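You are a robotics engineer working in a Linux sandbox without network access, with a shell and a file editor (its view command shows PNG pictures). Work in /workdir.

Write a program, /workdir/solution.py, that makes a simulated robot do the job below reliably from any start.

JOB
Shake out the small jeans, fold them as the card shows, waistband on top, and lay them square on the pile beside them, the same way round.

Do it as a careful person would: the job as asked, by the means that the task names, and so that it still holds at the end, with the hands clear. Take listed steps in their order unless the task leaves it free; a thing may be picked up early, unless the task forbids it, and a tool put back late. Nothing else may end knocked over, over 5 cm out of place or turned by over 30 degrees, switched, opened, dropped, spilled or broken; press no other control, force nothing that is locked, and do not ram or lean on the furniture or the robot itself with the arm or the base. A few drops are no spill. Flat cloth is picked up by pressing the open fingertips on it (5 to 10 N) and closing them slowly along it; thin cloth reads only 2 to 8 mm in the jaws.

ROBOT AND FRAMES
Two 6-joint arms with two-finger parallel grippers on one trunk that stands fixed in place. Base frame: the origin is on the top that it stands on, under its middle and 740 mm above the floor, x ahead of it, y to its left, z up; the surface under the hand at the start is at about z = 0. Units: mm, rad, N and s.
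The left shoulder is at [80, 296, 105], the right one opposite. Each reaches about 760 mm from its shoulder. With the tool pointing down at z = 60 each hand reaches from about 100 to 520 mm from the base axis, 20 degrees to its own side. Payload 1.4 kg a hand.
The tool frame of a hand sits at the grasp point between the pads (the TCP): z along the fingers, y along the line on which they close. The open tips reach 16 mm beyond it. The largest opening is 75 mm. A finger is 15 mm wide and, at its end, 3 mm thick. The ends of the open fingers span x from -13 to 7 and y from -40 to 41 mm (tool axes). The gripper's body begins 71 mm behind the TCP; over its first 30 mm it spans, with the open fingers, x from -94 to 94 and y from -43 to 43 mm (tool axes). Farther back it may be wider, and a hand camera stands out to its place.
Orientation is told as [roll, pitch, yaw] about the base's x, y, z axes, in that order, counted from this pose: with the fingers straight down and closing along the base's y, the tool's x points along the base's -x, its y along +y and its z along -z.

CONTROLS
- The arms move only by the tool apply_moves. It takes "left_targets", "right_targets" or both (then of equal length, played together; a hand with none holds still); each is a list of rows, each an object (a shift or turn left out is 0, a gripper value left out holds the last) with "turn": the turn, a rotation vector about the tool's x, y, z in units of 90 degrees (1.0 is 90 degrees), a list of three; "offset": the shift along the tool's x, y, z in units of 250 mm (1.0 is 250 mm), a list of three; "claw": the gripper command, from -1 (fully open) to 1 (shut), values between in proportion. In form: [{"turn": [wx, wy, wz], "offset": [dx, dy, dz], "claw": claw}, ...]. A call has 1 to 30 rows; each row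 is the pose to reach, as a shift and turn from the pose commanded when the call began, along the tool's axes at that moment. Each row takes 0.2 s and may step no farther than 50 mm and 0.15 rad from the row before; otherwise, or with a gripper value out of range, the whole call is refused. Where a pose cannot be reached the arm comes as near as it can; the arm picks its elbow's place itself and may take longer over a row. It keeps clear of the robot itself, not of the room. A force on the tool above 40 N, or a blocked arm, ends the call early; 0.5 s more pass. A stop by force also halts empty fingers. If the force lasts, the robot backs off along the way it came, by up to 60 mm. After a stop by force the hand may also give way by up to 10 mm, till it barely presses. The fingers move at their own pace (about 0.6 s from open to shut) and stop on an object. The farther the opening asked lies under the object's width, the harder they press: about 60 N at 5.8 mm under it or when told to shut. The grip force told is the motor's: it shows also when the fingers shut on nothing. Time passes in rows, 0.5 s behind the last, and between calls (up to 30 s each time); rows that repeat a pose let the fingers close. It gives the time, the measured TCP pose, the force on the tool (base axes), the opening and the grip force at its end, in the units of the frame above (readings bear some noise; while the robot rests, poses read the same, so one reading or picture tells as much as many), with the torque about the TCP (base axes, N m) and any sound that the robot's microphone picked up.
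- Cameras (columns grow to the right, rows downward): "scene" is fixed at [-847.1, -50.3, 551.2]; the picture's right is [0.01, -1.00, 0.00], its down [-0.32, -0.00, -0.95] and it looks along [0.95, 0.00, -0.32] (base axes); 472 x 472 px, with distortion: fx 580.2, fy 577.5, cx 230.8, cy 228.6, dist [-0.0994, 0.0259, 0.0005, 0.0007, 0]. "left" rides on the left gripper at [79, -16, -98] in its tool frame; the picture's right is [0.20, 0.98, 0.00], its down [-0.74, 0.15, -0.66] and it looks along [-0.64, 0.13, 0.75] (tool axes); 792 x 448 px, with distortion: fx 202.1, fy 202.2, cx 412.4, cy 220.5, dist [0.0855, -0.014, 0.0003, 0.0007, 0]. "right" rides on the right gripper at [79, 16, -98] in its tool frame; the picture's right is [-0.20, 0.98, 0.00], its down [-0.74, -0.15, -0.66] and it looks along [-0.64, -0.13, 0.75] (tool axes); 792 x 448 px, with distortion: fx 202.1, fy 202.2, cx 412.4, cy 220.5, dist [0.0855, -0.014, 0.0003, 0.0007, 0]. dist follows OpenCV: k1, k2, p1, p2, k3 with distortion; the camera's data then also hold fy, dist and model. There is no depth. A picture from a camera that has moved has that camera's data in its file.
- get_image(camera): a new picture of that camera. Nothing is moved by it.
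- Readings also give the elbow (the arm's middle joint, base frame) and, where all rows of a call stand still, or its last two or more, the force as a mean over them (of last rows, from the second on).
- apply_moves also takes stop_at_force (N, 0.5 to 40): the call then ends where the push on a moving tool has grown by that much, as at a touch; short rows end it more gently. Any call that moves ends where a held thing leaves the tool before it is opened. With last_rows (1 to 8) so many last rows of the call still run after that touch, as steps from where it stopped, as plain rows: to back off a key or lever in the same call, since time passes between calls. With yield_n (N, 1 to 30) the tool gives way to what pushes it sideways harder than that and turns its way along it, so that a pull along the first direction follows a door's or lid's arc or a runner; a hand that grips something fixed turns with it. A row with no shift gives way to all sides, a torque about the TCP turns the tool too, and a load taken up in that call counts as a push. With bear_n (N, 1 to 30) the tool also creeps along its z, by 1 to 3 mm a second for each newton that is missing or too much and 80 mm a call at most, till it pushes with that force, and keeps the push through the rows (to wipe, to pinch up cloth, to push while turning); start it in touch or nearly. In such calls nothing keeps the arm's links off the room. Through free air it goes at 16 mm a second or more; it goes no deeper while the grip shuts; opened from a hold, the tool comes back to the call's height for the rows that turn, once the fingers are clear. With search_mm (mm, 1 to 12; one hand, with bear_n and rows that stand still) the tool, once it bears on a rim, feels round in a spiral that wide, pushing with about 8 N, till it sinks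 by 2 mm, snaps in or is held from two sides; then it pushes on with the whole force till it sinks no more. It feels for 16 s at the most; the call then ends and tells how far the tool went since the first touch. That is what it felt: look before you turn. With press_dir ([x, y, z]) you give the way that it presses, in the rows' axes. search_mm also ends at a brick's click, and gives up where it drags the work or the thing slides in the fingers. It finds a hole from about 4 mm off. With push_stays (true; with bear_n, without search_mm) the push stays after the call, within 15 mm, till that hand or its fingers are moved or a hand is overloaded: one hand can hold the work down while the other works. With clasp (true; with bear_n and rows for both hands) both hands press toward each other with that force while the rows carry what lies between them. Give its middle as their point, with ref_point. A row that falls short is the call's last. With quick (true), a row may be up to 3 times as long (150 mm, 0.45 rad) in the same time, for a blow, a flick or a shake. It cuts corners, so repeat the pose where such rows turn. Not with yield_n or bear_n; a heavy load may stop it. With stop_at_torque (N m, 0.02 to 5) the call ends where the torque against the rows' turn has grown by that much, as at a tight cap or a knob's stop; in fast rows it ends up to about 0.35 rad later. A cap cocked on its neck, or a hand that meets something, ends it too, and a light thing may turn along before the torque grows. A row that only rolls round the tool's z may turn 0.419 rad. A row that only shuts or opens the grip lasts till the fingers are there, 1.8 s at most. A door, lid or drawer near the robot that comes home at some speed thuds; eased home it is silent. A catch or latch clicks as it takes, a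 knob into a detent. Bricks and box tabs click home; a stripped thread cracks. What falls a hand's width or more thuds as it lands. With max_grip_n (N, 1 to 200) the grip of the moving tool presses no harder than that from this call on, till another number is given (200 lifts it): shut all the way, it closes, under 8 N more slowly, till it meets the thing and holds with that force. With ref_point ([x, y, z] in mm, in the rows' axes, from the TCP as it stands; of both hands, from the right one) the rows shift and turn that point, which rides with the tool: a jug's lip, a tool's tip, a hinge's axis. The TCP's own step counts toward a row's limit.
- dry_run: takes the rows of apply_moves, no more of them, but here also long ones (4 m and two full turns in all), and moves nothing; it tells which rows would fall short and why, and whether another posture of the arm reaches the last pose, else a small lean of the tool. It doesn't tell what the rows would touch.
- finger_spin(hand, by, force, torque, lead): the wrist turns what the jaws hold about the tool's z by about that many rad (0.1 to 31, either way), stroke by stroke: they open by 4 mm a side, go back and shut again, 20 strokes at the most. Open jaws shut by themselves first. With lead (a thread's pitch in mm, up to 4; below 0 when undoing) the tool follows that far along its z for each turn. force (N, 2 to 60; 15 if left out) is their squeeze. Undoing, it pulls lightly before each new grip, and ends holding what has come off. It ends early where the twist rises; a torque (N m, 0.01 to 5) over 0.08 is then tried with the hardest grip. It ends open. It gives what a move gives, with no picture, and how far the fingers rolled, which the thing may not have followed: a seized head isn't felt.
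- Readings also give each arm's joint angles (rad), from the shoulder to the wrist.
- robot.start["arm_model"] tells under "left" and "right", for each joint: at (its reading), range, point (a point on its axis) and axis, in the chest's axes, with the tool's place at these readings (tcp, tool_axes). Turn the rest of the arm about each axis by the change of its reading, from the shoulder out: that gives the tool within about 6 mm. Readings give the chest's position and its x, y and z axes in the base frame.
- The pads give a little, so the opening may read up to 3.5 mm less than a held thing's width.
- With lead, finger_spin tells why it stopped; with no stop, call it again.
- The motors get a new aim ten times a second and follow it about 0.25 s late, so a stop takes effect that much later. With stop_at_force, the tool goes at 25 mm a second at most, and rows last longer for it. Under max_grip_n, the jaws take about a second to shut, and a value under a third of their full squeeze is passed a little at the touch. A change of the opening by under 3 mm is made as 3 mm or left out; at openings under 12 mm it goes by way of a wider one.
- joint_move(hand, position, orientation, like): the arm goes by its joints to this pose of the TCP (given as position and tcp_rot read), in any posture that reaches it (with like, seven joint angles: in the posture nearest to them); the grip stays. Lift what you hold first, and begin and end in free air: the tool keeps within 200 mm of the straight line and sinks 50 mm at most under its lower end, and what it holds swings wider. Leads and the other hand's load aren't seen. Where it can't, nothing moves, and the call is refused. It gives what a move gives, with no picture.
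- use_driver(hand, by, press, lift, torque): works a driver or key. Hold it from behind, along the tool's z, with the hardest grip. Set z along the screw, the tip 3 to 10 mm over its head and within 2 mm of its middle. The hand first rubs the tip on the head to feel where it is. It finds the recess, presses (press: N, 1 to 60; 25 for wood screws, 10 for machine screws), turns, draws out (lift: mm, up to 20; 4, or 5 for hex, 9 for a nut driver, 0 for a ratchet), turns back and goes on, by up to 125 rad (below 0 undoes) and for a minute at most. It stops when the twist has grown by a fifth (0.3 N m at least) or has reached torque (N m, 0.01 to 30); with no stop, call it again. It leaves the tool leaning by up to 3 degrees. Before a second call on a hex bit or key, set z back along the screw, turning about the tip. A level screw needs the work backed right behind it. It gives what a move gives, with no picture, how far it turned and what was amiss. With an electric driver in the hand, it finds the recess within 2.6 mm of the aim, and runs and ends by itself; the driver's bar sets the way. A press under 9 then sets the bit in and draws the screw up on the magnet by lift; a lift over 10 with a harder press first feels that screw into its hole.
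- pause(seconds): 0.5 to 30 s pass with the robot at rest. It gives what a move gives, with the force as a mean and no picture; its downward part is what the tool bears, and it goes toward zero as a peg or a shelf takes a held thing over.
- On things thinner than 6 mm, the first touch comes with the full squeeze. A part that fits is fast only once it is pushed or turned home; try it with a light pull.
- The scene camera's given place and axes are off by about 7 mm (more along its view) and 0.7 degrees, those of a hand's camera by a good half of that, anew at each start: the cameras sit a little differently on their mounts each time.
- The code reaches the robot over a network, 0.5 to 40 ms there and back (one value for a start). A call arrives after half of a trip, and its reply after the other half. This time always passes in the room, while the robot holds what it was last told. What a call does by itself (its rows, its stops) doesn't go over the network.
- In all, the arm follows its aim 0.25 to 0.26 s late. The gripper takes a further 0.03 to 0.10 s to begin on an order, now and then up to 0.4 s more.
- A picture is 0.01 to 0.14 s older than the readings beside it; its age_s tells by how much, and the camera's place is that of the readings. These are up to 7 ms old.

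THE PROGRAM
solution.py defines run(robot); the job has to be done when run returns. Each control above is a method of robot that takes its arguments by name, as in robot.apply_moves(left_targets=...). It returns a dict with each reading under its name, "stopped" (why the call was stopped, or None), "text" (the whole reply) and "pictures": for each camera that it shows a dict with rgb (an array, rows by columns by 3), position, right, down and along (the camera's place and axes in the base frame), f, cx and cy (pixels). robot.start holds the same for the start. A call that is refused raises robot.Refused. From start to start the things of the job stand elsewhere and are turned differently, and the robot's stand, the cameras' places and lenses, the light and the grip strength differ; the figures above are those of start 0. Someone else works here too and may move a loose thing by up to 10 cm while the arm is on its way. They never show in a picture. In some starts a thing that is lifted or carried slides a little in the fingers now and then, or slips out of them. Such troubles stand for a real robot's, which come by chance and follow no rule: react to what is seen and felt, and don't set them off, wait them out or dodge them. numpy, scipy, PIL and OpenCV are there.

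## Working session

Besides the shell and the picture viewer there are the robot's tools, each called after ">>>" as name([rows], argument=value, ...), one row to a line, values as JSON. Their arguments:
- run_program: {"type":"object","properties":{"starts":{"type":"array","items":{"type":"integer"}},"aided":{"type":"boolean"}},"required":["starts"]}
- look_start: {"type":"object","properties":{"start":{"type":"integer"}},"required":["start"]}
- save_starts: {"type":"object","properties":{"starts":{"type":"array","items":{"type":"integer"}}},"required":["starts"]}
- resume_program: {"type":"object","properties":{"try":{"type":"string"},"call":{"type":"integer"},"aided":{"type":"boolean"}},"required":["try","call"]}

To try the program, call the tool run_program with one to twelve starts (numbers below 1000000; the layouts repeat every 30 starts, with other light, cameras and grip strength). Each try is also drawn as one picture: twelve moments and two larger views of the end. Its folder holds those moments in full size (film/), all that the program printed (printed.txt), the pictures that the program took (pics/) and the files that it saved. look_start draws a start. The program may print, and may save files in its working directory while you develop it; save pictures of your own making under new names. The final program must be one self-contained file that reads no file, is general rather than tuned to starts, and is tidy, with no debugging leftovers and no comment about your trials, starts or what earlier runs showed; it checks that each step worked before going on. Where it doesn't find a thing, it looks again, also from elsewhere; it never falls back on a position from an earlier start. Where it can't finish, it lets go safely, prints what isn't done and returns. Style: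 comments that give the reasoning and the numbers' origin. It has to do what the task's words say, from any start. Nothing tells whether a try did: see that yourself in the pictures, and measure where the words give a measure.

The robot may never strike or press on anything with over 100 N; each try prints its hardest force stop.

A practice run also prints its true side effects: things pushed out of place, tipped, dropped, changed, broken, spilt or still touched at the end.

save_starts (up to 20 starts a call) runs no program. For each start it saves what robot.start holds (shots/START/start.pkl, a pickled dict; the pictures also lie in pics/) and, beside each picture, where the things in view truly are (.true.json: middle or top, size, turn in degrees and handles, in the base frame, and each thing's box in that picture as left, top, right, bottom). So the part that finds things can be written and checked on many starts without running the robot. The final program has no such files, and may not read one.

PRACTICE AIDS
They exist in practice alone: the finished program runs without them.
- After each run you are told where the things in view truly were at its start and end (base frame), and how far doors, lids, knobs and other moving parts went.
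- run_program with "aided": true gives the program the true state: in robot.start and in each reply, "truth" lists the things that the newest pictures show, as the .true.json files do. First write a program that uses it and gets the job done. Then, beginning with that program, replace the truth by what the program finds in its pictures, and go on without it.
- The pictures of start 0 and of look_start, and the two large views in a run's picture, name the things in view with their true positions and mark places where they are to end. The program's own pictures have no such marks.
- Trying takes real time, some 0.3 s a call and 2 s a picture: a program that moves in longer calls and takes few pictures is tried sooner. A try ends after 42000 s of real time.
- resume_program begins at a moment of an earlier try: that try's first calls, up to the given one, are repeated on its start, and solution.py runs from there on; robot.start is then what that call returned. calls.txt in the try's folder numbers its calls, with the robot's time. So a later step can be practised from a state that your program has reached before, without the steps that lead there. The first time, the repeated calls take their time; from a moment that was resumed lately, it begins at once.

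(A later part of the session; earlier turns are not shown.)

```bash
cd /workdir && for s in 8 78 144 190 248 318 42 112 175 210 282 352; do echo "== $s"; grep -E "^(S |HELD all|P |Trace)" runs/022_start$s/log.txt | cut -c1-230; done; cat dev/tools.py dev/crops.py dev/mont.py dev/upright.py; ls runs/022_start8/pics | tr '\n' ' ' | sed 's/[0-9]*_[a-z]*.json//g'
```

```text
== 8
S hangR55 tip [15, 3, 652] [[-50, -17, 18], [-6, -62, 25], [16, -28, 649], [8, -21, 650], [68, -21, 626]] [[-60, -29], [-13, -80], [74, -15], [55, 73]] 662.0 7.3
S hem tip [254, 2, 494] [[10, -42, 12], [43, -76, 9], [258, -23, 503], [251, -16, 502], [323, 13, 473]] [[42, -83], [319, 5], [301, 53], [39, 59]] 507.0 7.3
S mid tip [514, 1, 241] [[21, -47, 13], [51, -78, 9], [513, -18, 258], [510, -9, 254], [574, 43, 213]] [[49, -85], [500, -51], [568, 58], [43, 55]] 258.0 6.9
S end tip [250, 1, 40] [[21, -47, 13], [51, -78, 9], [239, -17, 55], [244, -13, 45], [257, 72, 18]] [[49, -85], [439, -114], [470, 23], [43, 55]] 64.0 6.9
S hangR85 tip [18, 4, 655] [[-43, -53, 22], [0, -59, 24], [30, -17, 651], [19, -15, 654], [73, 13, 635]] [[-47, -47], [-4, -73], [76, 20], [35, 79]] 667.0 6.9
S hem tip [256, 0, 500] [[19, -68, 10], [47, -75, 4], [263, -25, 509], [257, -17, 508], [317, 35, 485]] [[37, 36], [19, -68], [251, -65], [286, 69]] 514.0 6.9
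S mid tip [516, 3, 242] [[27, -68, 15], [54, -74, 5], [515, -16, 259], [512, -6, 256], [568, 58, 217]] [[27, -68], [507, -41], [568, 66], [46, 36]] 259.0 6.9
S end tip [249, 3, 44] [[27, -68, 14], [54, -74, 5], [238, -16, 57], [242, -12, 47], [252, 66, 12]] [[27, -68], [418, -125], [468, 41], [46, 36]] 64.0 6.9
S free tip [159, 65, 336] [[27, -68, 15], [54, -74, 5], [240, -34, 33], [239, -50, 19], [251, 61, 15]] [[27, -68], [423, -127], [467, 40], [46, 36]] 51.0 13.9
HELD all 11.2 err [ 7.5  0.3 -2.4] tilt 13.2
P up tip [45, -257, 239] [[71, -286, 53], [44, -277, 65], [23, -274, 262], [21, -284, 252], [98, -206, 256]] [[23, -328], [-42, -301], [45, -151], [137, -223]] 264.0 10.9
P over tip [-128, -6, 241] [[-81, 11, 52], [-105, 1, 63], [-129, -35, 257], [-124, -40, 246], [-115, 69, 263]] [[-101, -74], [-171, -51], [-190, 93], [-51, 85]] 268.0 10.6
P half tip [24, -4, 94] [[-74, -6, 2], [-88, -23, 6], [35, -32, 112], [32, -37, 100], [52, 67, 85]] [[47, -69], [-144, -92], [-158, 80], [52, 67]] 115.0 10.6
P down tip [86, -2, 36] [[-74, -6, 2], [-81, -23, 5], [88, -30, 46], [82, -34, 36], [98, 69, 13]] [[-117, -86], [-126, 86], [99, 69], [86, -69]] 50.0 10.6
P free tip [139, -39, 158] [[-74, -6, 2], [-82, -23, 5], [91, -24, 56], [81, -36, 44], [96, 71, 11]] [[83, -77], [-120, -86], [-130, 88], [95, 73]] 58.0 42.2
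== 78
S hangR110 tip [18, 4, 656] [[-44, -82, 28], [49, -69, 28], [22, 6, 661], [23, 2, 659], [4, 95, 645]] [[-50, -75], [49, -75], [70, 61], [-14, 90]] 662.0 7.8
S hem tip [258, -3, 504] [[47, -75, 8], [86, -59, 7], [263, -11, 517], [260, -14, 515], [259, 83, 480]] [[47, -75], [256, -77], [304, 46], [96, 40]] 519.0 7.2
S mid tip [518, -1, 244] [[48, -73, 8], [87, -57, 6], [517, -10, 260], [513, -10, 258], [558, 66, 195]] [[48, -73], [488, -92], [551, 72], [78, 27]] 265.0 7.2
S end tip [249, 6, 42] [[48, -72, 8], [87, -56, 5], [239, -1, 51], [244, -3, 49], [259, 54, 10]] [[48, -72], [415, -166], [491, 35], [78, 28]] 62.0 5.1
S hangR55 tip [15, 4, 652] [[-69, -54, 19], [11, -48, 17], [11, -6, 655], [9, -6, 653], [33, 91, 646]] [[-72, -47], [13, -54], [69, 76], [13, 97]] 656.0 5.1
S hem tip [254, -3, 490] [[3, -81, 9], [44, -53, 6], [254, -12, 501], [251, -13, 500], [255, 84, 466]] [[30, 14], [3, -81], [246, -74], [264, 81]] 502.0 5.1
S mid tip [510, 0, 242] [[15, -88, 9], [53, -55, 5], [508, -8, 258], [505, -7, 257], [533, 76, 201]] [[15, -88], [481, -67], [540, 71], [42, 14]] 262.0 5.1
S end tip [245, 2, 43] [[15, -88, 9], [52, -54, 5], [234, -4, 51], [239, -6, 50], [253, 52, 7]] [[15, -88], [385, -167], [474, 22], [69, 44]] 63.0 5.1
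S free tip [223, 44, 379] [[15, -88, 9], [52, -54, 5], [232, -28, 27], [219, -60, 33], [252, 51, 13]] [[15, -88], [386, -166], [473, 23], [69, 44]] 54.0 14.2
HELD all 11.5 err [ 6.4  2.6 -3.4] tilt 13.3
P up tip [41, -216, 238] [[69, -256, 52], [52, -227, 84], [25, -231, 261], [-2, -245, 259], [90, -170, 252]] [[12, -317], [-43, -286], [48, -103], [120, -179]] 263.0 11.2
P over tip [-128, -4, 244] [[-76, -8, 55], [-101, 2, 88], [-131, -30, 264], [-141, -61, 257], [-125, 59, 260]] [[-85, -100], [-123, -100], [-186, 87], [-71, 68]] 267.0 11.0
P half tip [30, -3, 95] [[-75, -31, 2], [-84, -21, 9], [40, -34, 115], [33, -67, 112], [43, 53, 91]] [[-113, -129], [-160, 68], [40, 59], [61, -106]] 120.0 10.9
P down tip [86, -3, 26] [[-74, -30, 3], [-64, -19, 9], [97, -39, 41], [92, -66, 43], [96, 52, 28]] [[91, -109], [-99, -126], [-118, 76], [95, 57]] 56.0 10.9
P free tip [141, -40, 160] [[-74, -30, 3], [-65, -18, 9], [96, -27, 45], [93, -66, 44], [95, 53, 12]] [[90, -110], [-100, -127], [-126, 79], [95, 65]] 54.0 41.9
== 144
S hangR85 tip [14, 5, 649] [[-12, -4, 6], [25, -67, 25], [24, -7, 641], [12, -2, 642], [68, 14, 612]] [[-45, -34], [23, -91], [68, 55], [31, 93]] 650.0 7.6
S hem tip [257, -1, 495] [[52, -23, 3], [119, -32, 1], [265, -20, 498], [255, -9, 497], [322, 5, 457]] [[69, -55], [248, -87], [297, 60], [62, 81]] 501.0 7.6
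S mid tip [511, 3, 241] [[43, -22, 11], [134, -32, 1], [510, -14, 254], [507, 0, 248], [580, 15, 203]] [[43, -22], [473, -102], [580, 30], [69, 80]] 254.0 7.3
S end tip [250, 3, 42] [[43, -22, 11], [134, -32, 1], [242, -9, 52], [248, -2, 39], [255, 74, 20]] [[43, -22], [455, -107], [477, 31], [69, 80]] 61.0 7.6
S hangR110 tip [18, 5, 653] [[-7, -35, 11], [56, -58, 24], [32, 2, 645], [19, 2, 648], [53, 65, 631]] [[-26, -56], [76, -62], [64, 57], [9, 91]] 656.0 7.3
S hem tip [254, -4, 500] [[10, -48, 7], [123, -18, 1], [266, -20, 504], [253, -11, 504], [303, 52, 476]] [[10, -48], [247, -87], [302, 60], [41, 55]] 509.0 7.3
S mid tip [514, 1, 243] [[23, -50, 8], [128, -16, 1], [512, -16, 255], [510, -1, 250], [571, 48, 210]] [[23, -50], [474, -81], [571, 57], [43, 56]] 255.0 7.3
S end tip [250, 3, 45] [[23, -49, 8], [128, -16, 1], [244, -9, 56], [247, 0, 41], [250, 69, 17]] [[23, -49], [421, -122], [465, 57], [43, 56]] 62.0 7.3
S free tip [189, 30, 347] [[23, -49, 8], [128, -16, 1], [242, -26, 34], [237, -43, 21], [247, 65, 16]] [[23, -49], [426, -123], [463, 58], [43, 56]] 48.0 14.3
HELD all 12.6 err [ 9.8 -5.2  5.6] tilt 13.1
P up tip [49, -207, 237] [[111, -228, 53], [57, -258, 69], [23, -230, 252], [16, -239, 234], [99, -174, 251]] [[18, -292], [-28, -259], [70, -107], [154, -156]] 256.0 11.8
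P over tip [-131, -5, 239] [[-73, 28, 54], [-86, -27, 67], [-132, -42, 249], [-130, -52, 231], [-120, 52, 252]] [[-136, -91], [-195, 81], [-99, 112], [-86, -83]] 257.0 11.5
P half tip [22, -5, 95] [[-73, 12, 2], [-80, -39, 2], [28, -37, 109], [18, -49, 94], [40, 54, 87]] [[-146, -104], [-161, 77], [40, 54], [34, -86]] 112.0 11.1
P down tip [80, -4, 31] [[-71, 12, 3], [-74, -37, 2], [84, -35, 48], [76, -43, 34], [98, 59, 26]] [[86, -75], [-125, -93], [-119, 91], [98, 59]] 52.0 11.1
P free tip [143, -41, 158] [[-71, 12, 2], [-74, -37, 2], [88, -26, 50], [78, -42, 35], [95, 64, 16]] [[69, -90], [-126, -93], [-126, 92], [95, 64]] 51.0 42.0
== 190
S hangR55 tip [17, 3, 652] [[-36, -35, 19], [44, -22, 26], [17, -19, 644], [-8, 25, 644], [46, 53, 652]] [[-74, -2], [3, -63], [63, -32], [42, 67]] 665.0 6.8
S hem tip [255, 3, 495] [[27, -57, 6], [110, 0, 7], [258, -19, 497], [236, 25, 484], [276, 65, 487]] [[27, -57], [245, -73], [283, 61], [52, 43]] 508.0 6.8
S mid tip [514, 4, 244] [[36, -55, 6], [117, 0, 7], [511, -17, 256], [505, 26, 231], [555, 53, 224]] [[36, -55], [524, -23], [555, 53], [64, 45]] 264.0 6.8
S end tip [246, 3, 44] [[37, -54, 6], [117, 0, 7], [237, -12, 57], [251, 11, 14], [252, 70, 14]] [[37, -54], [399, -139], [463, 38], [65, 45]] 65.0 6.5
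S hangR85 tip [17, 5, 651] [[-42, -60, 17], [55, -26, 22], [25, -6, 640], [-19, 26, 642], [28, 71, 643]] [[-72, -34], [17, -66], [65, 55], [6, 75]] 655.0 6.5
S hem tip [255, -3, 500] [[40, -84, 9], [114, 20, 7], [262, -24, 501], [231, 22, 489], [261, 69, 485]] [[40, -84], [251, -76], [267, 64], [56, 51]] 512.0 6.5
S mid tip [515, 3, 245] [[43, -81, 9], [117, 20, 7], [512, -19, 256], [511, 32, 230], [561, 52, 218]] [[43, -81], [482, -63], [556, 60], [61, 53]] 264.0 6.5
S end tip [245, 6, 46] [[43, -81, 9], [117, 20, 7], [237, -9, 59], [250, 17, 17], [252, 75, 15]] [[43, -81], [403, -142], [461, 37], [61, 53]] 66.0 6.2
S free tip [184, -4, 337] [[43, -81, 9], [117, 20, 7], [240, -5, 71], [241, 4, 21], [253, 75, 16]] [[43, -81], [404, -143], [461, 37], [61, 53]] 71.0 14.3
HELD all 10.8 err [ 8.6  3.2 -4.3] tilt 12.6
P up tip [74, -199, 240] [[117, -251, 64], [93, -185, 93], [40, -228, 269], [57, -223, 243], [113, -171, 259]] [[68, -324], [2, -267], [57, -91], [145, -135]] 269.0 10.5
P over tip [-130, -6, 242] [[-59, -8, 66], [-121, 22, 93], [-135, -54, 267], [-127, -39, 242], [-126, 40, 261]] [[-77, -112], [-215, 57], [-126, 92], [-39, -86]] 267.0 10.0
P half tip [27, -2, 94] [[-40, -13, 2], [-82, 6, 6], [30, -49, 121], [30, -33, 93], [45, 46, 102]] [[-136, -116], [-146, 70], [45, 46], [74, -84]] 121.0 10.0
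P down tip [82, 1, 33] [[-40, -13, 1], [-70, 11, 5], [88, -44, 59], [80, -30, 30], [104, 46, 36]] [[82, -86], [-130, -103], [-106, 85], [104, 46]] 59.0 10.0
P free tip [141, -40, 158] [[-40, -13, 1], [-70, 11, 5], [83, -40, 69], [81, -29, 31], [105, 46, 27]] [[82, -89], [-131, -103], [-110, 86], [105, 46]] 69.0 41.9
== 248
S hangR110 tip [18, 5, 654] [[-21, -64, 34], [45, -67, 28], [21, -3, 656], [-9, 12, 660], [28, 78, 620]] [[-54, -57], [58, -66], [57, 50], [4, 83]] 671.0 6.7
S hem tip [258, -1, 498] [[61, -63, 9], [89, -54, 4], [264, -14, 510], [239, 15, 506], [272, 77, 459]] [[61, -63], [262, -72], [278, 71], [83, 37]] 523.0 6.7
S mid tip [519, 0, 242] [[64, -60, 14], [90, -52, 6], [519, -9, 258], [516, 29, 246], [566, 58, 187]] [[64, -60], [495, -72], [555, 71], [88, 41]] 271.0 6.7
S end tip [251, 2, 40] [[63, -59, 14], [89, -52, 6], [240, -8, 48], [240, -3, 14], [299, 77, 19]] [[63, -59], [433, -130], [471, 57], [88, 41]] 62.0 6.7
S hangR55 tip [16, 3, 653] [[-43, -63, 33], [31, -59, 22], [12, -17, 655], [-7, 18, 663], [51, 72, 618]] [[-71, -31], [31, -66], [61, 45], [31, 85]] 670.0 6.7
S hem tip [256, -1, 494] [[39, -70, 7], [52, -47, 8], [258, -14, 503], [242, 24, 500], [288, 75, 444]] [[65, 48], [39, -72], [253, -70], [282, 81]] 516.0 6.7
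S mid tip [517, 2, 243] [[48, -72, 8], [58, -46, 8], [517, -6, 258], [515, 34, 248], [559, 61, 176]] [[48, -73], [494, -53], [548, 75], [73, 51]] 271.0 6.7
S end tip [247, 3, 43] [[47, -71, 8], [58, -46, 8], [237, -7, 51], [235, 2, 16], [303, 75, 16]] [[47, -71], [417, -140], [456, 46], [73, 51]] 64.0 6.7
S free tip [114, 41, 313] [[47, -71, 8], [58, -46, 8], [237, 2, 56], [230, -1, 18], [304, 74, 16]] [[47, -71], [418, -141], [456, 46], [73, 51]] 62.0 13.7
HELD all 11.7 err [10.4  4.4 -7.9] tilt 12.3
P up tip [74, -241, 236] [[115, -283, 59], [103, -239, 68], [59, -254, 281], [63, -262, 243], [108, -187, 211]] [[46, -351], [-12, -310], [74, -149], [171, -208]] 281.0 11.2
P over tip [-130, -5, 240] [[-72, 10, 56], [-106, 40, 71], [-126, -30, 278], [-120, -24, 240], [-148, 62, 221]] [[-163, -68], [-196, 77], [-72, 96], [-69, -96]] 278.0 11.0
P half tip [24, -4, 92] [[-61, -7, 2], [-95, 16, 2], [51, -27, 125], [33, -24, 91], [0, 61, 81]] [[47, -108], [-131, -115], [-141, 71], [28, 41]] 125.0 11.0
P down tip [85, -2, 28] [[-59, -7, 1], [-83, 19, 2], [107, -25, 51], [81, -21, 23], [48, 66, 33]] [[72, -106], [-120, -112], [-112, 78], [88, 28]] 61.0 10.8
P free tip [140, -41, 159] [[-59, -7, 1], [-83, 18, 2], [105, -21, 51], [91, -24, 18], [48, 71, 25]] [[71, -107], [-120, -112], [-114, 78], [98, 29]] 64.0 41.8
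== 318
S hangR85 tip [15, 7, 649] [[-7, -12, 7], [19, -79, 28], [18, 3, 648], [19, -1, 633], [67, 11, 608]] [[-36, -48], [15, -96], [61, 62], [27, 94]] 652.0 5.2
S hem tip [257, -2, 496] [[90, 2, 2], [119, -33, 1], [261, -12, 502], [260, -18, 488], [319, 24, 452]] [[62, -59], [257, -78], [315, 29], [37, 82]] 502.0 5.2
S mid tip [515, 0, 242] [[97, 8, 2], [122, -33, 1], [512, -8, 253], [508, -17, 242], [580, 30, 195]] [[67, -54], [578, 8], [575, 37], [35, 79]] 253.0 5.2
S end tip [247, 2, 39] [[97, 8, 2], [122, -33, 1], [237, -4, 45], [253, -11, 47], [244, 49, 13]] [[71, -57], [455, -85], [458, 65], [34, 79]] 55.0 4.9
S hangR110 tip [18, 6, 655] [[-8, -28, 14], [40, -72, 28], [24, 6, 655], [26, 3, 641], [67, 35, 625]] [[-15, -63], [61, -74], [58, 58], [10, 86]] 660.0 5.1
S hem tip [254, -1, 497] [[8, -45, 8], [116, -27, 1], [257, -9, 504], [260, -16, 491], [309, 43, 464]] [[8, -45], [263, -69], [309, 43], [24, 61]] 504.0 5.1
S mid tip [515, 0, 245] [[19, -43, 8], [122, -26, 1], [512, -9, 256], [509, -17, 245], [583, 25, 200]] [[19, -43], [579, 2], [577, 31], [32, 65]] 256.0 5.1
S end tip [247, 3, 45] [[20, -42, 8], [122, -26, 1], [237, -3, 51], [252, -9, 53], [249, 45, 12]] [[20, -42], [445, -92], [458, 60], [32, 65]] 60.0 4.9
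S free tip [164, -7, 277] [[20, -42, 8], [122, -26, 1], [241, -45, 36], [257, -77, 27], [246, 42, 15]] [[20, -42], [453, -93], [455, 60], [32, 65]] 51.0 13.9
HELD all 10.5 err [15.5  2.3 -4.8] tilt 11.1
P up tip [25, -206, 236] [[54, -221, 45], [23, -240, 66], [3, -228, 248], [-22, -238, 224], [70, -168, 255]] [[-8, -271], [-51, -209], [37, -88], [138, -179]] 265.0 10.1
P over tip [-129, -7, 239] [[-81, -5, 48], [-90, -36, 69], [-134, -42, 248], [-145, -66, 222], [-122, 48, 255]] [[-111, -78], [-163, -63], [-188, 83], [-46, 78]] 265.0 9.8
P half tip [25, -3, 95] [[-81, -17, 7], [-79, -45, 2], [29, -40, 106], [10, -66, 93], [39, 49, 95]] [[-148, -92], [-158, 72], [62, 57], [35, -82]] 119.0 9.4
P down tip [84, -3, 26] [[-81, -13, 6], [-74, -46, 2], [88, -44, 34], [67, -67, 27], [100, 45, 27]] [[78, -84], [-127, -80], [-113, 82], [110, 59]] 52.0 9.2
P free tip [140, -39, 160] [[-82, -14, 6], [-74, -46, 2], [89, -41, 37], [66, -69, 29], [99, 48, 24]] [[78, -84], [-127, -81], [-119, 85], [110, 62]] 49.0 42.2
== 42
S hangZ10 tip [501, 1, 656] [[432, 5, 33], [456, -26, 32], [491, -23, 660], [492, -13, 659], [556, -46, 640]] [[445, -35], [563, -42], [574, 44], [431, 23]] 673.0 6.5
S hem tip [158, 1, 464] [[402, -56, 7], [416, -53, 20], [164, -20, 474], [158, -16, 468], [161, 76, 450]] [[134, -52], [416, -56], [392, 49], [123, 70]] 474.0 6.5
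S mid tip [496, 1, 236] [[402, -56, 5], [417, -55, 11], [495, -15, 255], [491, -9, 248], [557, 41, 207]] [[225, -101], [442, -95], [557, 50], [221, 49]] 255.0 6.5
S end tip [262, 5, 47] [[401, -59, 1], [417, -56, 2], [250, -10, 60], [259, -8, 52], [269, 65, 18]] [[226, -100], [406, -141], [459, 6], [222, 51]] 71.0 6.5
S hangZ45 tip [504, 2, 654] [[431, -28, 34], [473, -53, 31], [506, -26, 661], [503, -17, 659], [573, 7, 648]] [[427, -16], [485, -67], [575, 15], [543, 80]] 675.0 6.5
S hem tip [157, 4, 459] [[412, -69, 6], [427, -68, 12], [167, -14, 468], [160, -11, 463], [128, 75, 451]] [[137, -56], [428, -76], [403, 38], [112, 72]] 469.0 6.5
S mid tip [496, 0, 231] [[411, -69, 5], [426, -68, 10], [495, -15, 251], [492, -9, 244], [547, 56, 207]] [[228, -102], [482, -52], [544, 64], [225, 41]] 251.0 6.5
S end tip [265, 3, 44] [[411, -70, 1], [426, -68, 2], [253, -12, 57], [261, -9, 49], [271, 60, 15]] [[228, -102], [413, -140], [462, 9], [225, 41]] 68.0 6.5
S free tip [518, 0, 255] [[411, -70, 1], [426, -68, 2], [247, -46, 56], [248, -56, 33], [267, 50, 35]] [[228, -102], [426, -144], [461, 9], [225, 41]] 58.0 14.5
< truncated lines 108-126 >
... 242] [[-25, -275, -76], [-32, -217, -76], [-125, -59, 285], [-114, -26, 244], [-129, 37, 224]] [[14, -334], [-148, -33], [-121, 40], [105, -268]] 285.0 6.3
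P half tip [24, -2, 93] [[-25, -275, -76], [-31, -218, -76], [52, -51, 131], [40, -21, 84], [9, 43, 79]] [[15, -334], [-138, -54], [10, 45], [106, -269]] 131.0 6.3
P down tip [84, -2, 27] [[-25, -275, -76], [-31, -218, -76], [111, -50, 63], [94, -21, 9], [70, 47, 18]] [[15, -334], [-153, -173], [69, 49], [106, -269]] 63.0 6.3
P free tip [144, -34, 156] [[-25, -275, -76], [-31, -218, -76], [124, -51, 26], [95, -23, 7], [70, 46, 19]] [[15, -334], [-155, -172], [68, 48], [106, -269]] 48.0 42.2
== 175
S hangZ45 tip [502, 2, 657] [[406, -1, 43], [524, -52, 41], [502, -28, 665], [500, -5, 657], [558, 41, 669]] [[408, -8], [536, -61], [568, 41], [440, 56]] 677.0 9.8
S hem tip [152, 2, 464] [[330, -105, 8], [428, -49, 15], [164, -18, 475], [152, -4, 460], [128, 69, 458]] [[99, -9], [429, -54], [415, 38], [120, 65]] 476.0 9.5
S mid tip [495, 0, 236] [[339, -101, 4], [438, -39, 1], [493, -18, 257], [493, -3, 238], [528, 61, 215]] [[183, -54], [506, -31], [528, 61], [233, 48]] 257.0 9.4
S end tip [264, 5, 44] [[338, -102, 1], [439, -40, 1], [249, -12, 60], [267, 1, 46], [279, 69, 7]] [[183, -54], [404, -156], [473, -19], [279, 70]] 70.0 9.0
S hangZ28 tip [503, 3, 655] [[401, 21, 40], [520, -13, 27], [499, -27, 659], [503, -1, 651], [565, 33, 669]] [[406, 14], [561, 12], [574, 66], [405, 32]] 674.0 8.7
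S hem tip [157, 3, 459] [[310, -105, 6], [444, -59, 4], [167, -19, 470], [157, -2, 452], [124, 67, 451]] [[102, 8], [445, -66], [427, 33], [116, 63]] 471.0 8.6
S mid tip [496, 0, 233] [[312, -104, 3], [445, -55, 2], [491, -18, 253], [493, -3, 231], [518, 67, 210]] [[175, -34], [500, -32], [524, 62], [242, 59]] 253.0 8.5
S end tip [265, 4, 44] [[312, -104, 2], [446, -56, 1], [251, -16, 58], [272, -1, 45], [282, 68, 7]] [[173, -31], [410, -152], [473, -15], [246, 65]] 68.0 8.2
S free tip [135, 67, 311] [[312, -104, 2], [446, -56, 1], [247, -3, 60], [263, -1, 33], [287, 73, 7]] [[173, -31], [410, -153], [474, -16], [246, 65]] 63.0 14.2
HELD all 10.5 err [11.5 -4.8 -8. ] tilt 41.8
P up tip [73, -195, 239] [[99, -174, 44], [78, -206, 23], [57, -219, 292], [58, -218, 254], [115, -156, 235]] [[23, -290], [-7, -148], [135, -98], [124, -289]] 292.0 9.8
P over tip [-129, -4, 241] [[-127, 19, 42], [-131, -23, 23], [-120, -37, 288], [-122, -33, 251], [-126, 52, 239]] [[-107, -107], [-221, -18], [-122, 106], [-30, -55]] 288.0 9.5
P half tip [24, -3, 95] [[-134, 30, -12], [-139, -32, -14], [58, -33, 133], [36, -29, 103], [26, 54, 88]] [[-81, -125], [-167, -16], [-71, 112], [69, -33]] 134.0 9.2
P down tip [79, -1, 35] [[-109, 38, 5], [-129, -12, -6], [117, -35, 65], [90, -29, 40], [84, 56, 30]] [[-85, -113], [-133, -14], [-38, 120], [117, -35]] 91.0 9.2
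P free tip [142, -34, 162] [[-110, 39, 3], [-130, -13, -7], [119, -37, 55], [90, -29, 38], [85, 51, 15]] [[-87, -114], [-118, 25], [-37, 120], [119, -37]] 85.0 42.2
== 210
S hangZ10 tip [502, 2, 653] [[434, 22, 38], [466, -31, 38], [495, -10, 660], [489, -16, 663], [565, -36, 620]] [[442, 46], [464, -46], [562, -43], [570, 59]] 672.0 6.6
S hem tip [155, -1, 467] [[351, 72, 5], [352, -67, 1], [157, -7, 475], [157, -15, 480], [204, 64, 428]] [[150, -53], [407, -39], [349, 74], [131, 54]] 483.0 6.6
S mid tip [496, -1, 236] [[351, 72, 6], [353, -67, 1], [494, -5, 251], [489, -10, 257], [551, 39, 180]] [[210, -70], [408, -99], [551, 39], [220, 31]] 259.0 6.6
S end tip [264, 4, 45] [[351, 71, 6], [354, -68, 1], [252, 0, 49], [250, -8, 52], [308, 74, 7]] [[206, -63], [390, -136], [439, 15], [308, 78]] 75.0 6.6
S hangZ45 tip [501, 2, 658] [[433, 2, 45], [493, -39, 41], [501, -12, 666], [498, -21, 668], [576, 16, 629]] [[432, 10], [503, -52], [578, 10], [521, 92]] 679.0 6.6
S hem tip [155, 3, 458] [[352, 77, 5], [382, -63, 2], [158, -1, 465], [159, -10, 471], [171, 86, 418]] [[165, -60], [380, -77], [350, 79], [120, 51]] 474.0 6.6
S mid tip [499, -1, 232] [[344, 77, 6], [375, -61, 1], [498, -7, 246], [494, -10, 253], [546, 54, 177]] [[212, -85], [457, -60], [550, 49], [219, 33]] 254.0 6.6
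S end tip [265, 4, 44] [[344, 77, 5], [376, -62, 1], [253, -1, 49], [251, -8, 51], [305, 75, 8]] [[212, -85], [401, -131], [444, 21], [219, 33]] 74.0 6.6
S free tip [204, -23, 352] [[345, 77, 6], [376, -62, 1], [252, -4, 58], [238, -12, 44], [307, 74, 9]] [[212, -86], [403, -131], [444, 21], [219, 32]] 74.0 13.6
HELD all 14.0 err [11.9 -2.4 -8.3] tilt 41.6
P up tip [69, -146, 237] [[98, -190, 68], [84, -241, 21], [52, -163, 270], [51, -177, 273], [120, -100, 221]] [[111, -243], [-23, -211], [32, -78], [120, -100]] 274.0 12.9
P over tip [-129, -6, 241] [[-81, -18, 66], [-45, -71, 21], [-128, -33, 271], [-119, -44, 273], [-126, 61, 226]] [[-148, -107], [-201, 30], [-126, 61], [-27, -44]] 274.0 12.7
P half tip [26, -5, 94] [[-57, -23, 6], [-59, -74, 2], [40, -29, 123], [49, -39, 120], [20, 62, 71]] [[-103, -127], [-126, 30], [20, 62], [83, -88]] 123.0 12.5
P down tip [83, -3, 30] [[-49, -21, 9], [-59, -74, 2], [96, -25, 59], [104, -36, 57], [76, 66, 12]] [[-90, -103], [-86, 52], [76, 66], [98, -110]] 68.0 12.3
P free tip [142, -33, 158] [[-50, -22, 8], [-59, -74, 2], [99, -18, 56], [108, -35, 48], [71, 68, 6]] [[-92, -103], [-86, 54], [70, 71], [97, -111]] 67.0 42.3
== 282
S hangZ28 tip [504, 4, 653] [[447, -14, 30], [517, -50, 31], [508, -10, 661], [515, 34, 654], [590, 25, 611]] [[429, -1], [529, -58], [590, 33], [519, 69]] 666.0 6.2
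S hem tip [153, 3, 459] [[406, -52, 9], [444, -23, 16], [155, -3, 465], [125, 29, 445], [168, 83, 397]] [[117, -48], [443, -26], [414, 58], [145, 87]] 470.0 6.2
S mid tip [498, -1, 233] [[403, -53, 6], [441, -27, 4], [499, -5, 246], [497, 35, 219], [548, 44, 155]] [[209, -63], [459, -95], [541, 59], [229, 57]] 251.0 6.2
S end tip [266, 3, 44] [[402, -55, 2], [441, -27, 1], [256, -3, 47], [268, 22, 27], [336, 76, 27]] [[209, -62], [437, -115], [456, 38], [227, 58]] 77.0 6.2
S hangZ10 tip [503, 3, 653] [[397, -19, 36], [447, -64, 30], [501, -11, 659], [519, 34, 656], [592, 16, 606]] [[396, -2], [446, -72], [594, 24], [541, 59]] 666.0 6.2
S hem tip [157, 0, 463] [[376, -64, 2], [434, -73, 2], [157, -8, 469], [131, 28, 453], [161, 83, 396]] [[106, -36], [434, -82], [426, 20], [138, 90]] 475.0 6.2
S mid tip [498, 0, 236] [[377, -65, 1], [434, -72, 2], [499, -5, 248], [498, 36, 224], [537, 54, 151]] [[236, -92], [439, -103], [528, 66], [225, 53]] 254.0 6.2
S end tip [264, 3, 44] [[375, -66, 1], [434, -73, 2], [254, -3, 47], [266, 22, 27], [342, 69, 23]] [[201, -60], [420, -131], [457, 19], [229, 59]] 76.0 6.1
S free tip [137, 69, 307] [[375, -66, 1], [434, -74, 2], [256, 9, 62], [268, 23, 32], [344, 70, 23]] [[201, -60], [421, -132], [457, 19], [231, 60]] 77.0 14.2
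HELD all 8.2 err [ 16.9  -8.4 -10.7] tilt 40.0
P up tip [83, -220, 240] [[103, -201, -2], [-14, -322, -74], [59, -250, 295], [73, -235, 253], [109, -181, 213]] [[120, -388], [-16, -330], [32, -176], [146, -131]] 295.0 7.6
P over tip [-129, -5, 243] [[-89, 30, 2], [-16, -310, -75], [-121, -50, 288], [-124, -23, 248], [-138, 43, 217]] [[-16, -318], [-136, 105], [-129, 103], [61, -221]] 288.0 7.4
P half tip [22, -3, 96] [[-130, 7, -61], [-16, -310, -75], [60, -45, 134], [32, -21, 101], [2, 45, 79]] [[18, -322], [-170, -165], [-131, 97], [15, 35]] 134.0 7.4
P down tip [81, -3, 28] [[-135, 4, -35], [-16, -310, -75], [124, -48, 55], [90, -22, 31], [62, 47, 18]] [[17, -321], [-166, -162], [-106, 92], [120, -35]] 59.0 7.3
P free tip [141, -33, 159] [[-134, 4, -36], [-16, -310, -75], [124, -46, 34], [91, -22, 16], [61, 49, 18]] [[17, -321], [-168, -162], [-106, 92], [114, -23]] 63.0 42.2
== 352
S hangZ45 tip [501, 1, 657] [[453, -12, 26], [466, -39, 34], [503, -13, 664], [500, -21, 651], [572, -27, 624]] [[429, 2], [476, -57], [581, 15], [540, 77]] 667.0 6.0
S hem tip [155, 1, 461] [[419, -15, 7], [421, -31, 14], [155, 2, 466], [160, -11, 456], [201, 69, 423]] [[133, -48], [421, -31], [398, 89], [113, 69]] 466.0 6.0
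S mid tip [497, 0, 234] [[417, -16, 6], [422, -31, 11], [496, -3, 247], [491, -17, 242], [566, 24, 186]] [[218, -75], [566, 9], [562, 30], [207, 68]] 247.0 6.0
S end tip [265, 4, 44] [[417, -18, 2], [423, -37, 2], [253, 5, 45], [264, -7, 53], [286, 74, 19]] [[218, -74], [407, -116], [447, 36], [209, 68]] 68.0 6.0
S hangZ28 tip [503, 3, 655] [[417, -14, 27], [412, -38, 35], [503, -11, 661], [498, -18, 648], [568, -37, 629]] [[416, -45], [567, -45], [577, 44], [421, 9]] 664.0 6.0
S hem tip [155, 2, 458] [[419, -57, 5], [424, -75, 10], [155, 3, 465], [159, -11, 456], [172, 86, 431]] [[133, -49], [424, -75], [415, 52], [121, 73]] 465.0 6.0
S mid tip [497, 1, 233] [[419, -56, 5], [424, -73, 11], [495, -2, 246], [491, -16, 240], [560, 44, 191]] [[217, -81], [563, 22], [565, 39], [222, 59]] 246.0 6.0
S end tip [266, 3, 44] [[420, -57, 2], [423, -75, 3], [254, 5, 45], [264, -8, 53], [287, 65, 10]] [[217, -81], [407, -128], [455, 25], [222, 60]] 67.0 6.0
S free tip [123, 30, 304] [[419, -57, 2], [423, -75, 2], [251, -13, 56], [253, -36, 34], [287, 66, 17]] [[217, -81], [415, -130], [456, 24], [222, 60]] 69.0 14.0
HELD all 7.2 err [ 16.7 -10.7  -4.6] tilt 40.1
P up tip [57, -198, 240] [[78, -199, -7], [-17, -293, -69], [44, -216, 279], [40, -249, 249], [98, -159, 226]] [[124, -373], [-17, -293], [121, -110], [180, -266]] 279.0 6.4
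P over tip [-130, -4, 241] [[-57, -6, 3], [-44, -269, -70], [-126, -33, 275], [-107, -56, 245], [-128, 47, 224]] [[28, -293], [-163, 33], [-94, 88], [73, -197]] 275.0 6.4
P half tip [23, -3, 93] [[-61, -7, 2], [-44, -269, -70], [46, -26, 121], [41, -54, 78], [13, 52, 72]] [[28, -293], [-161, -180], [-131, 74], [25, 45]] 123.0 6.4
P down tip [81, -1, 27] [[-59, -7, 2], [-44, -269, -70], [103, -24, 54], [91, -55, 23], [59, 55, 16]] [[28, -293], [-148, -187], [-124, 75], [73, 49]] 57.0 6.4
P free tip [143, -33, 158] [[-59, -7, 2], [-44, -269, -70], [113, -20, 31], [90, -54, 21], [57, 57, 14]] [[28, -293], [-149, -187], [-124, 75], [80, 47]] 53.0 42.4
import sys,json,pickle,glob,os
exec(open('/workdir/dev/base.py').read()); exec(open('/workdir/dev/vis.py').read())
np.set_printoptions(precision=2,suppress=True,linewidth=170)
def load(f):
    d=json.load(open(f[:-4]+'.json')); d={k:(np.array(v) if isinstance(v,list) else v) for k,v in d.items()}
    d['rgb']=cv2.imread(f)[:,:,::-1].copy()
    c=os.path.dirname(f)+'/../cams.pkl'
    d['camera']=f[:-4].split('_')[-1]
    if os.path.exists(c) and not f.endswith('scene.png'):
        for k,v in pickle.load(open(c,'rb')):
            if np.abs(k-d['position']).max()<0.11: d.update(v)
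    return d
def plan(pic,z=0,x=(-250,750),y=(-750,450),s=1.0,grid=100):
    X,Y=np.meshgrid(np.arange(x[1],x[0],-1/s),np.arange(y[1],y[0],-1/s),indexing='ij')
    uv=project(pic,np.stack([X,Y,np.full_like(X,z)],-1)).astype(np.float32)
    im=cv2.remap(pic['rgb'][:,:,::-1],uv[...,0],uv[...,1],cv2.INTER_CUBIC)
    if grid:
        o=im.copy()
        for gx in range(-1000,1000,grid):
            r=int((x[1]-gx)*s); cv2.line(o,(0,r),(9999,r),(0,255,255),1); cv2.putText(im,str(gx),(2,r-2),0,.4,(0,0,255)); cv2.putText(o,str(gx),(2,r-2),0,.4,(0,0,255))
            c=int((y[1]-gx)*s); cv2.line(o,(c,0),(c,9999),(0,255,255),1); cv2.putText(im,str(gx),(c+2,12),0,.4,(0,0,255)); cv2.putText(o,str(gx),(c+2,12),0,.4,(0,0,255))
        im=cv2.addWeighted(im,.7,o,.3,0)
    return im
def mark(im,p,x=(-250,750),y=(-750,450),s=1.0,col=(0,0,255),txt=None):
    q=(int((y[1]-p[1])*s),int((x[1]-p[0])*s)); cv2.circle(im,q,3,col,-1)
    if txt: cv2.putText(im,txt,q,0,.45,col)
# crops.py RUN cam "i,j,k" x0,y0,x1,y1 scale starts... : rows = starts, columns = pictures
import sys,glob,cv2,numpy as np,os
run,cam,idx,box,sc=sys.argv[1:6]; x0,y0,x1,y1=map(int,box.split(',')); sc=float(sc); rows=[]
for s in sys.argv[6:]:
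    fs=sorted(glob.glob(f'/workdir/runs/{run}_start{s}/pics/*_{cam}.png'))[1:]; r=[]
    for i in map(int,idx.split(',')):
        im=cv2.imread(fs[i])[y0:y1,x0:x1] if -len(fs)<=i<len(fs) else np.zeros((y1-y0,x1-x0,3),np.uint8)
        im=cv2.resize(im,None,fx=sc,fy=sc,interpolation=cv2.INTER_AREA if sc<1 else cv2.INTER_CUBIC); cv2.putText(im,f'{s}:{i}',(3,14),0,.5,(0,0,255),1); r.append(im)
    rows.append(np.hstack(r))
k=int(os.environ.get('K',1))
while len(rows)%k: rows.append(rows[0]*0)
cv2.imwrite('/workdir/tmp/'+os.environ.get('O','a')+'.png',np.vstack([np.hstack(rows[i:i+k]) for i in range(0,len(rows),k)]))
import sys,cv2,numpy as np
# mont.py out cols scale files...
out,cols,sc=sys.argv[1],int(sys.argv[2]),float(sys.argv[3])
ims=[]
for f in sys.argv[4:]:
    im=cv2.imread(f); im=cv2.resize(im,None,fx=sc,fy=sc,interpolation=cv2.INTER_AREA if sc<1 else cv2.INTER_CUBIC)
    cv2.putText(im,f.split('/')[-1][:-4],(4,16),0,0.5,(0,0,255),1); ims.append(im)
H=max(i.shape[0] for i in ims); W=max(i.shape[1] for i in ims)
ims=[cv2.copyMakeBorder(i,0,H-i.shape[0],0,W-i.shape[1],0) for i in ims]
while len(ims)%cols: ims.append(np.zeros_like(ims[0]))
cv2.imwrite(out,np.vstack([np.hstack(ims[r:r+cols]) for r in range(0,len(ims),cols)]))
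# upright.py out cols scale files: re-project hand pictures to an upright virtual camera looking at a target (env T=x,y,z ; F focal ; WH)
exec(open('/workdir/dev/tools.py').read())
out,cols=sys.argv[1],int(sys.argv[2]); T=np.array(list(map(float,os.environ.get('T','280,-200,330').split(',')))); W,H=map(int,os.environ.get('WH','300,620').split(',')); S=float(os.environ.get('S',.85)); ims=[]
for f in sys.argv[3:]:
    if not os.path.exists(f): ims.append(np.zeros((H,W,3),np.uint8)); continue
    p=load(f); n=unit((T-p['position'])*[1,1,0]); r=np.cross(n,UP)
    a,b=np.meshgrid((np.arange(W)-W/2)/S,(H/2-np.arange(H))/S); uv=project(p,T+a[...,None]*r+b[...,None]*UP).astype(np.float32)
    im=cv2.remap(p['rgb'][:,:,::-1],uv[...,0],uv[...,1],cv2.INTER_CUBIC)
    for z in range(0,701,100): y=int(H/2-(z-T[2])*S); cv2.line(im,(0,y),(12,y),(0,255,255)); cv2.putText(im,str(z),(14,y+4),0,.35,(0,255,255))
    cv2.putText(im,f.split('/')[-3].replace('_start',':')+' '+f.split('/')[-1][:5],(50,14),0,.45,(0,0,255)); ims.append(im)
while len(ims)%cols: ims.append(ims[0]*0)
cv2.imwrite('/workdir/tmp/'+out+'.png',np.vstack([np.hstack(ims[i:i+cols]) for i in range(0,len(ims),cols)]))
 000_left.png  000_right.png  000_scene.png  004_right.png  007_right.png  009_right.png  012_right.png  016_left.png  018_left.png  020_left.png  023_left.png  037_right.png  042_right.png  044_right.png  048_scene.png  052_left.png  054_right.png  056_right.png  060_right.png  062_right.png  064_right.png  067_right.png  074_scene.png  075_left.png  077_left.png  079_left.png  082_left.png  087_scene.png  088_left.png  090_left.png  092_left.png  095_left.png  098_right.png  099_left.png  104_right.png  106_right.png  109_scene.png  110_left.png  113_left.png  115_left.png  117_left.png  121_left.png  123_right.png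 
```

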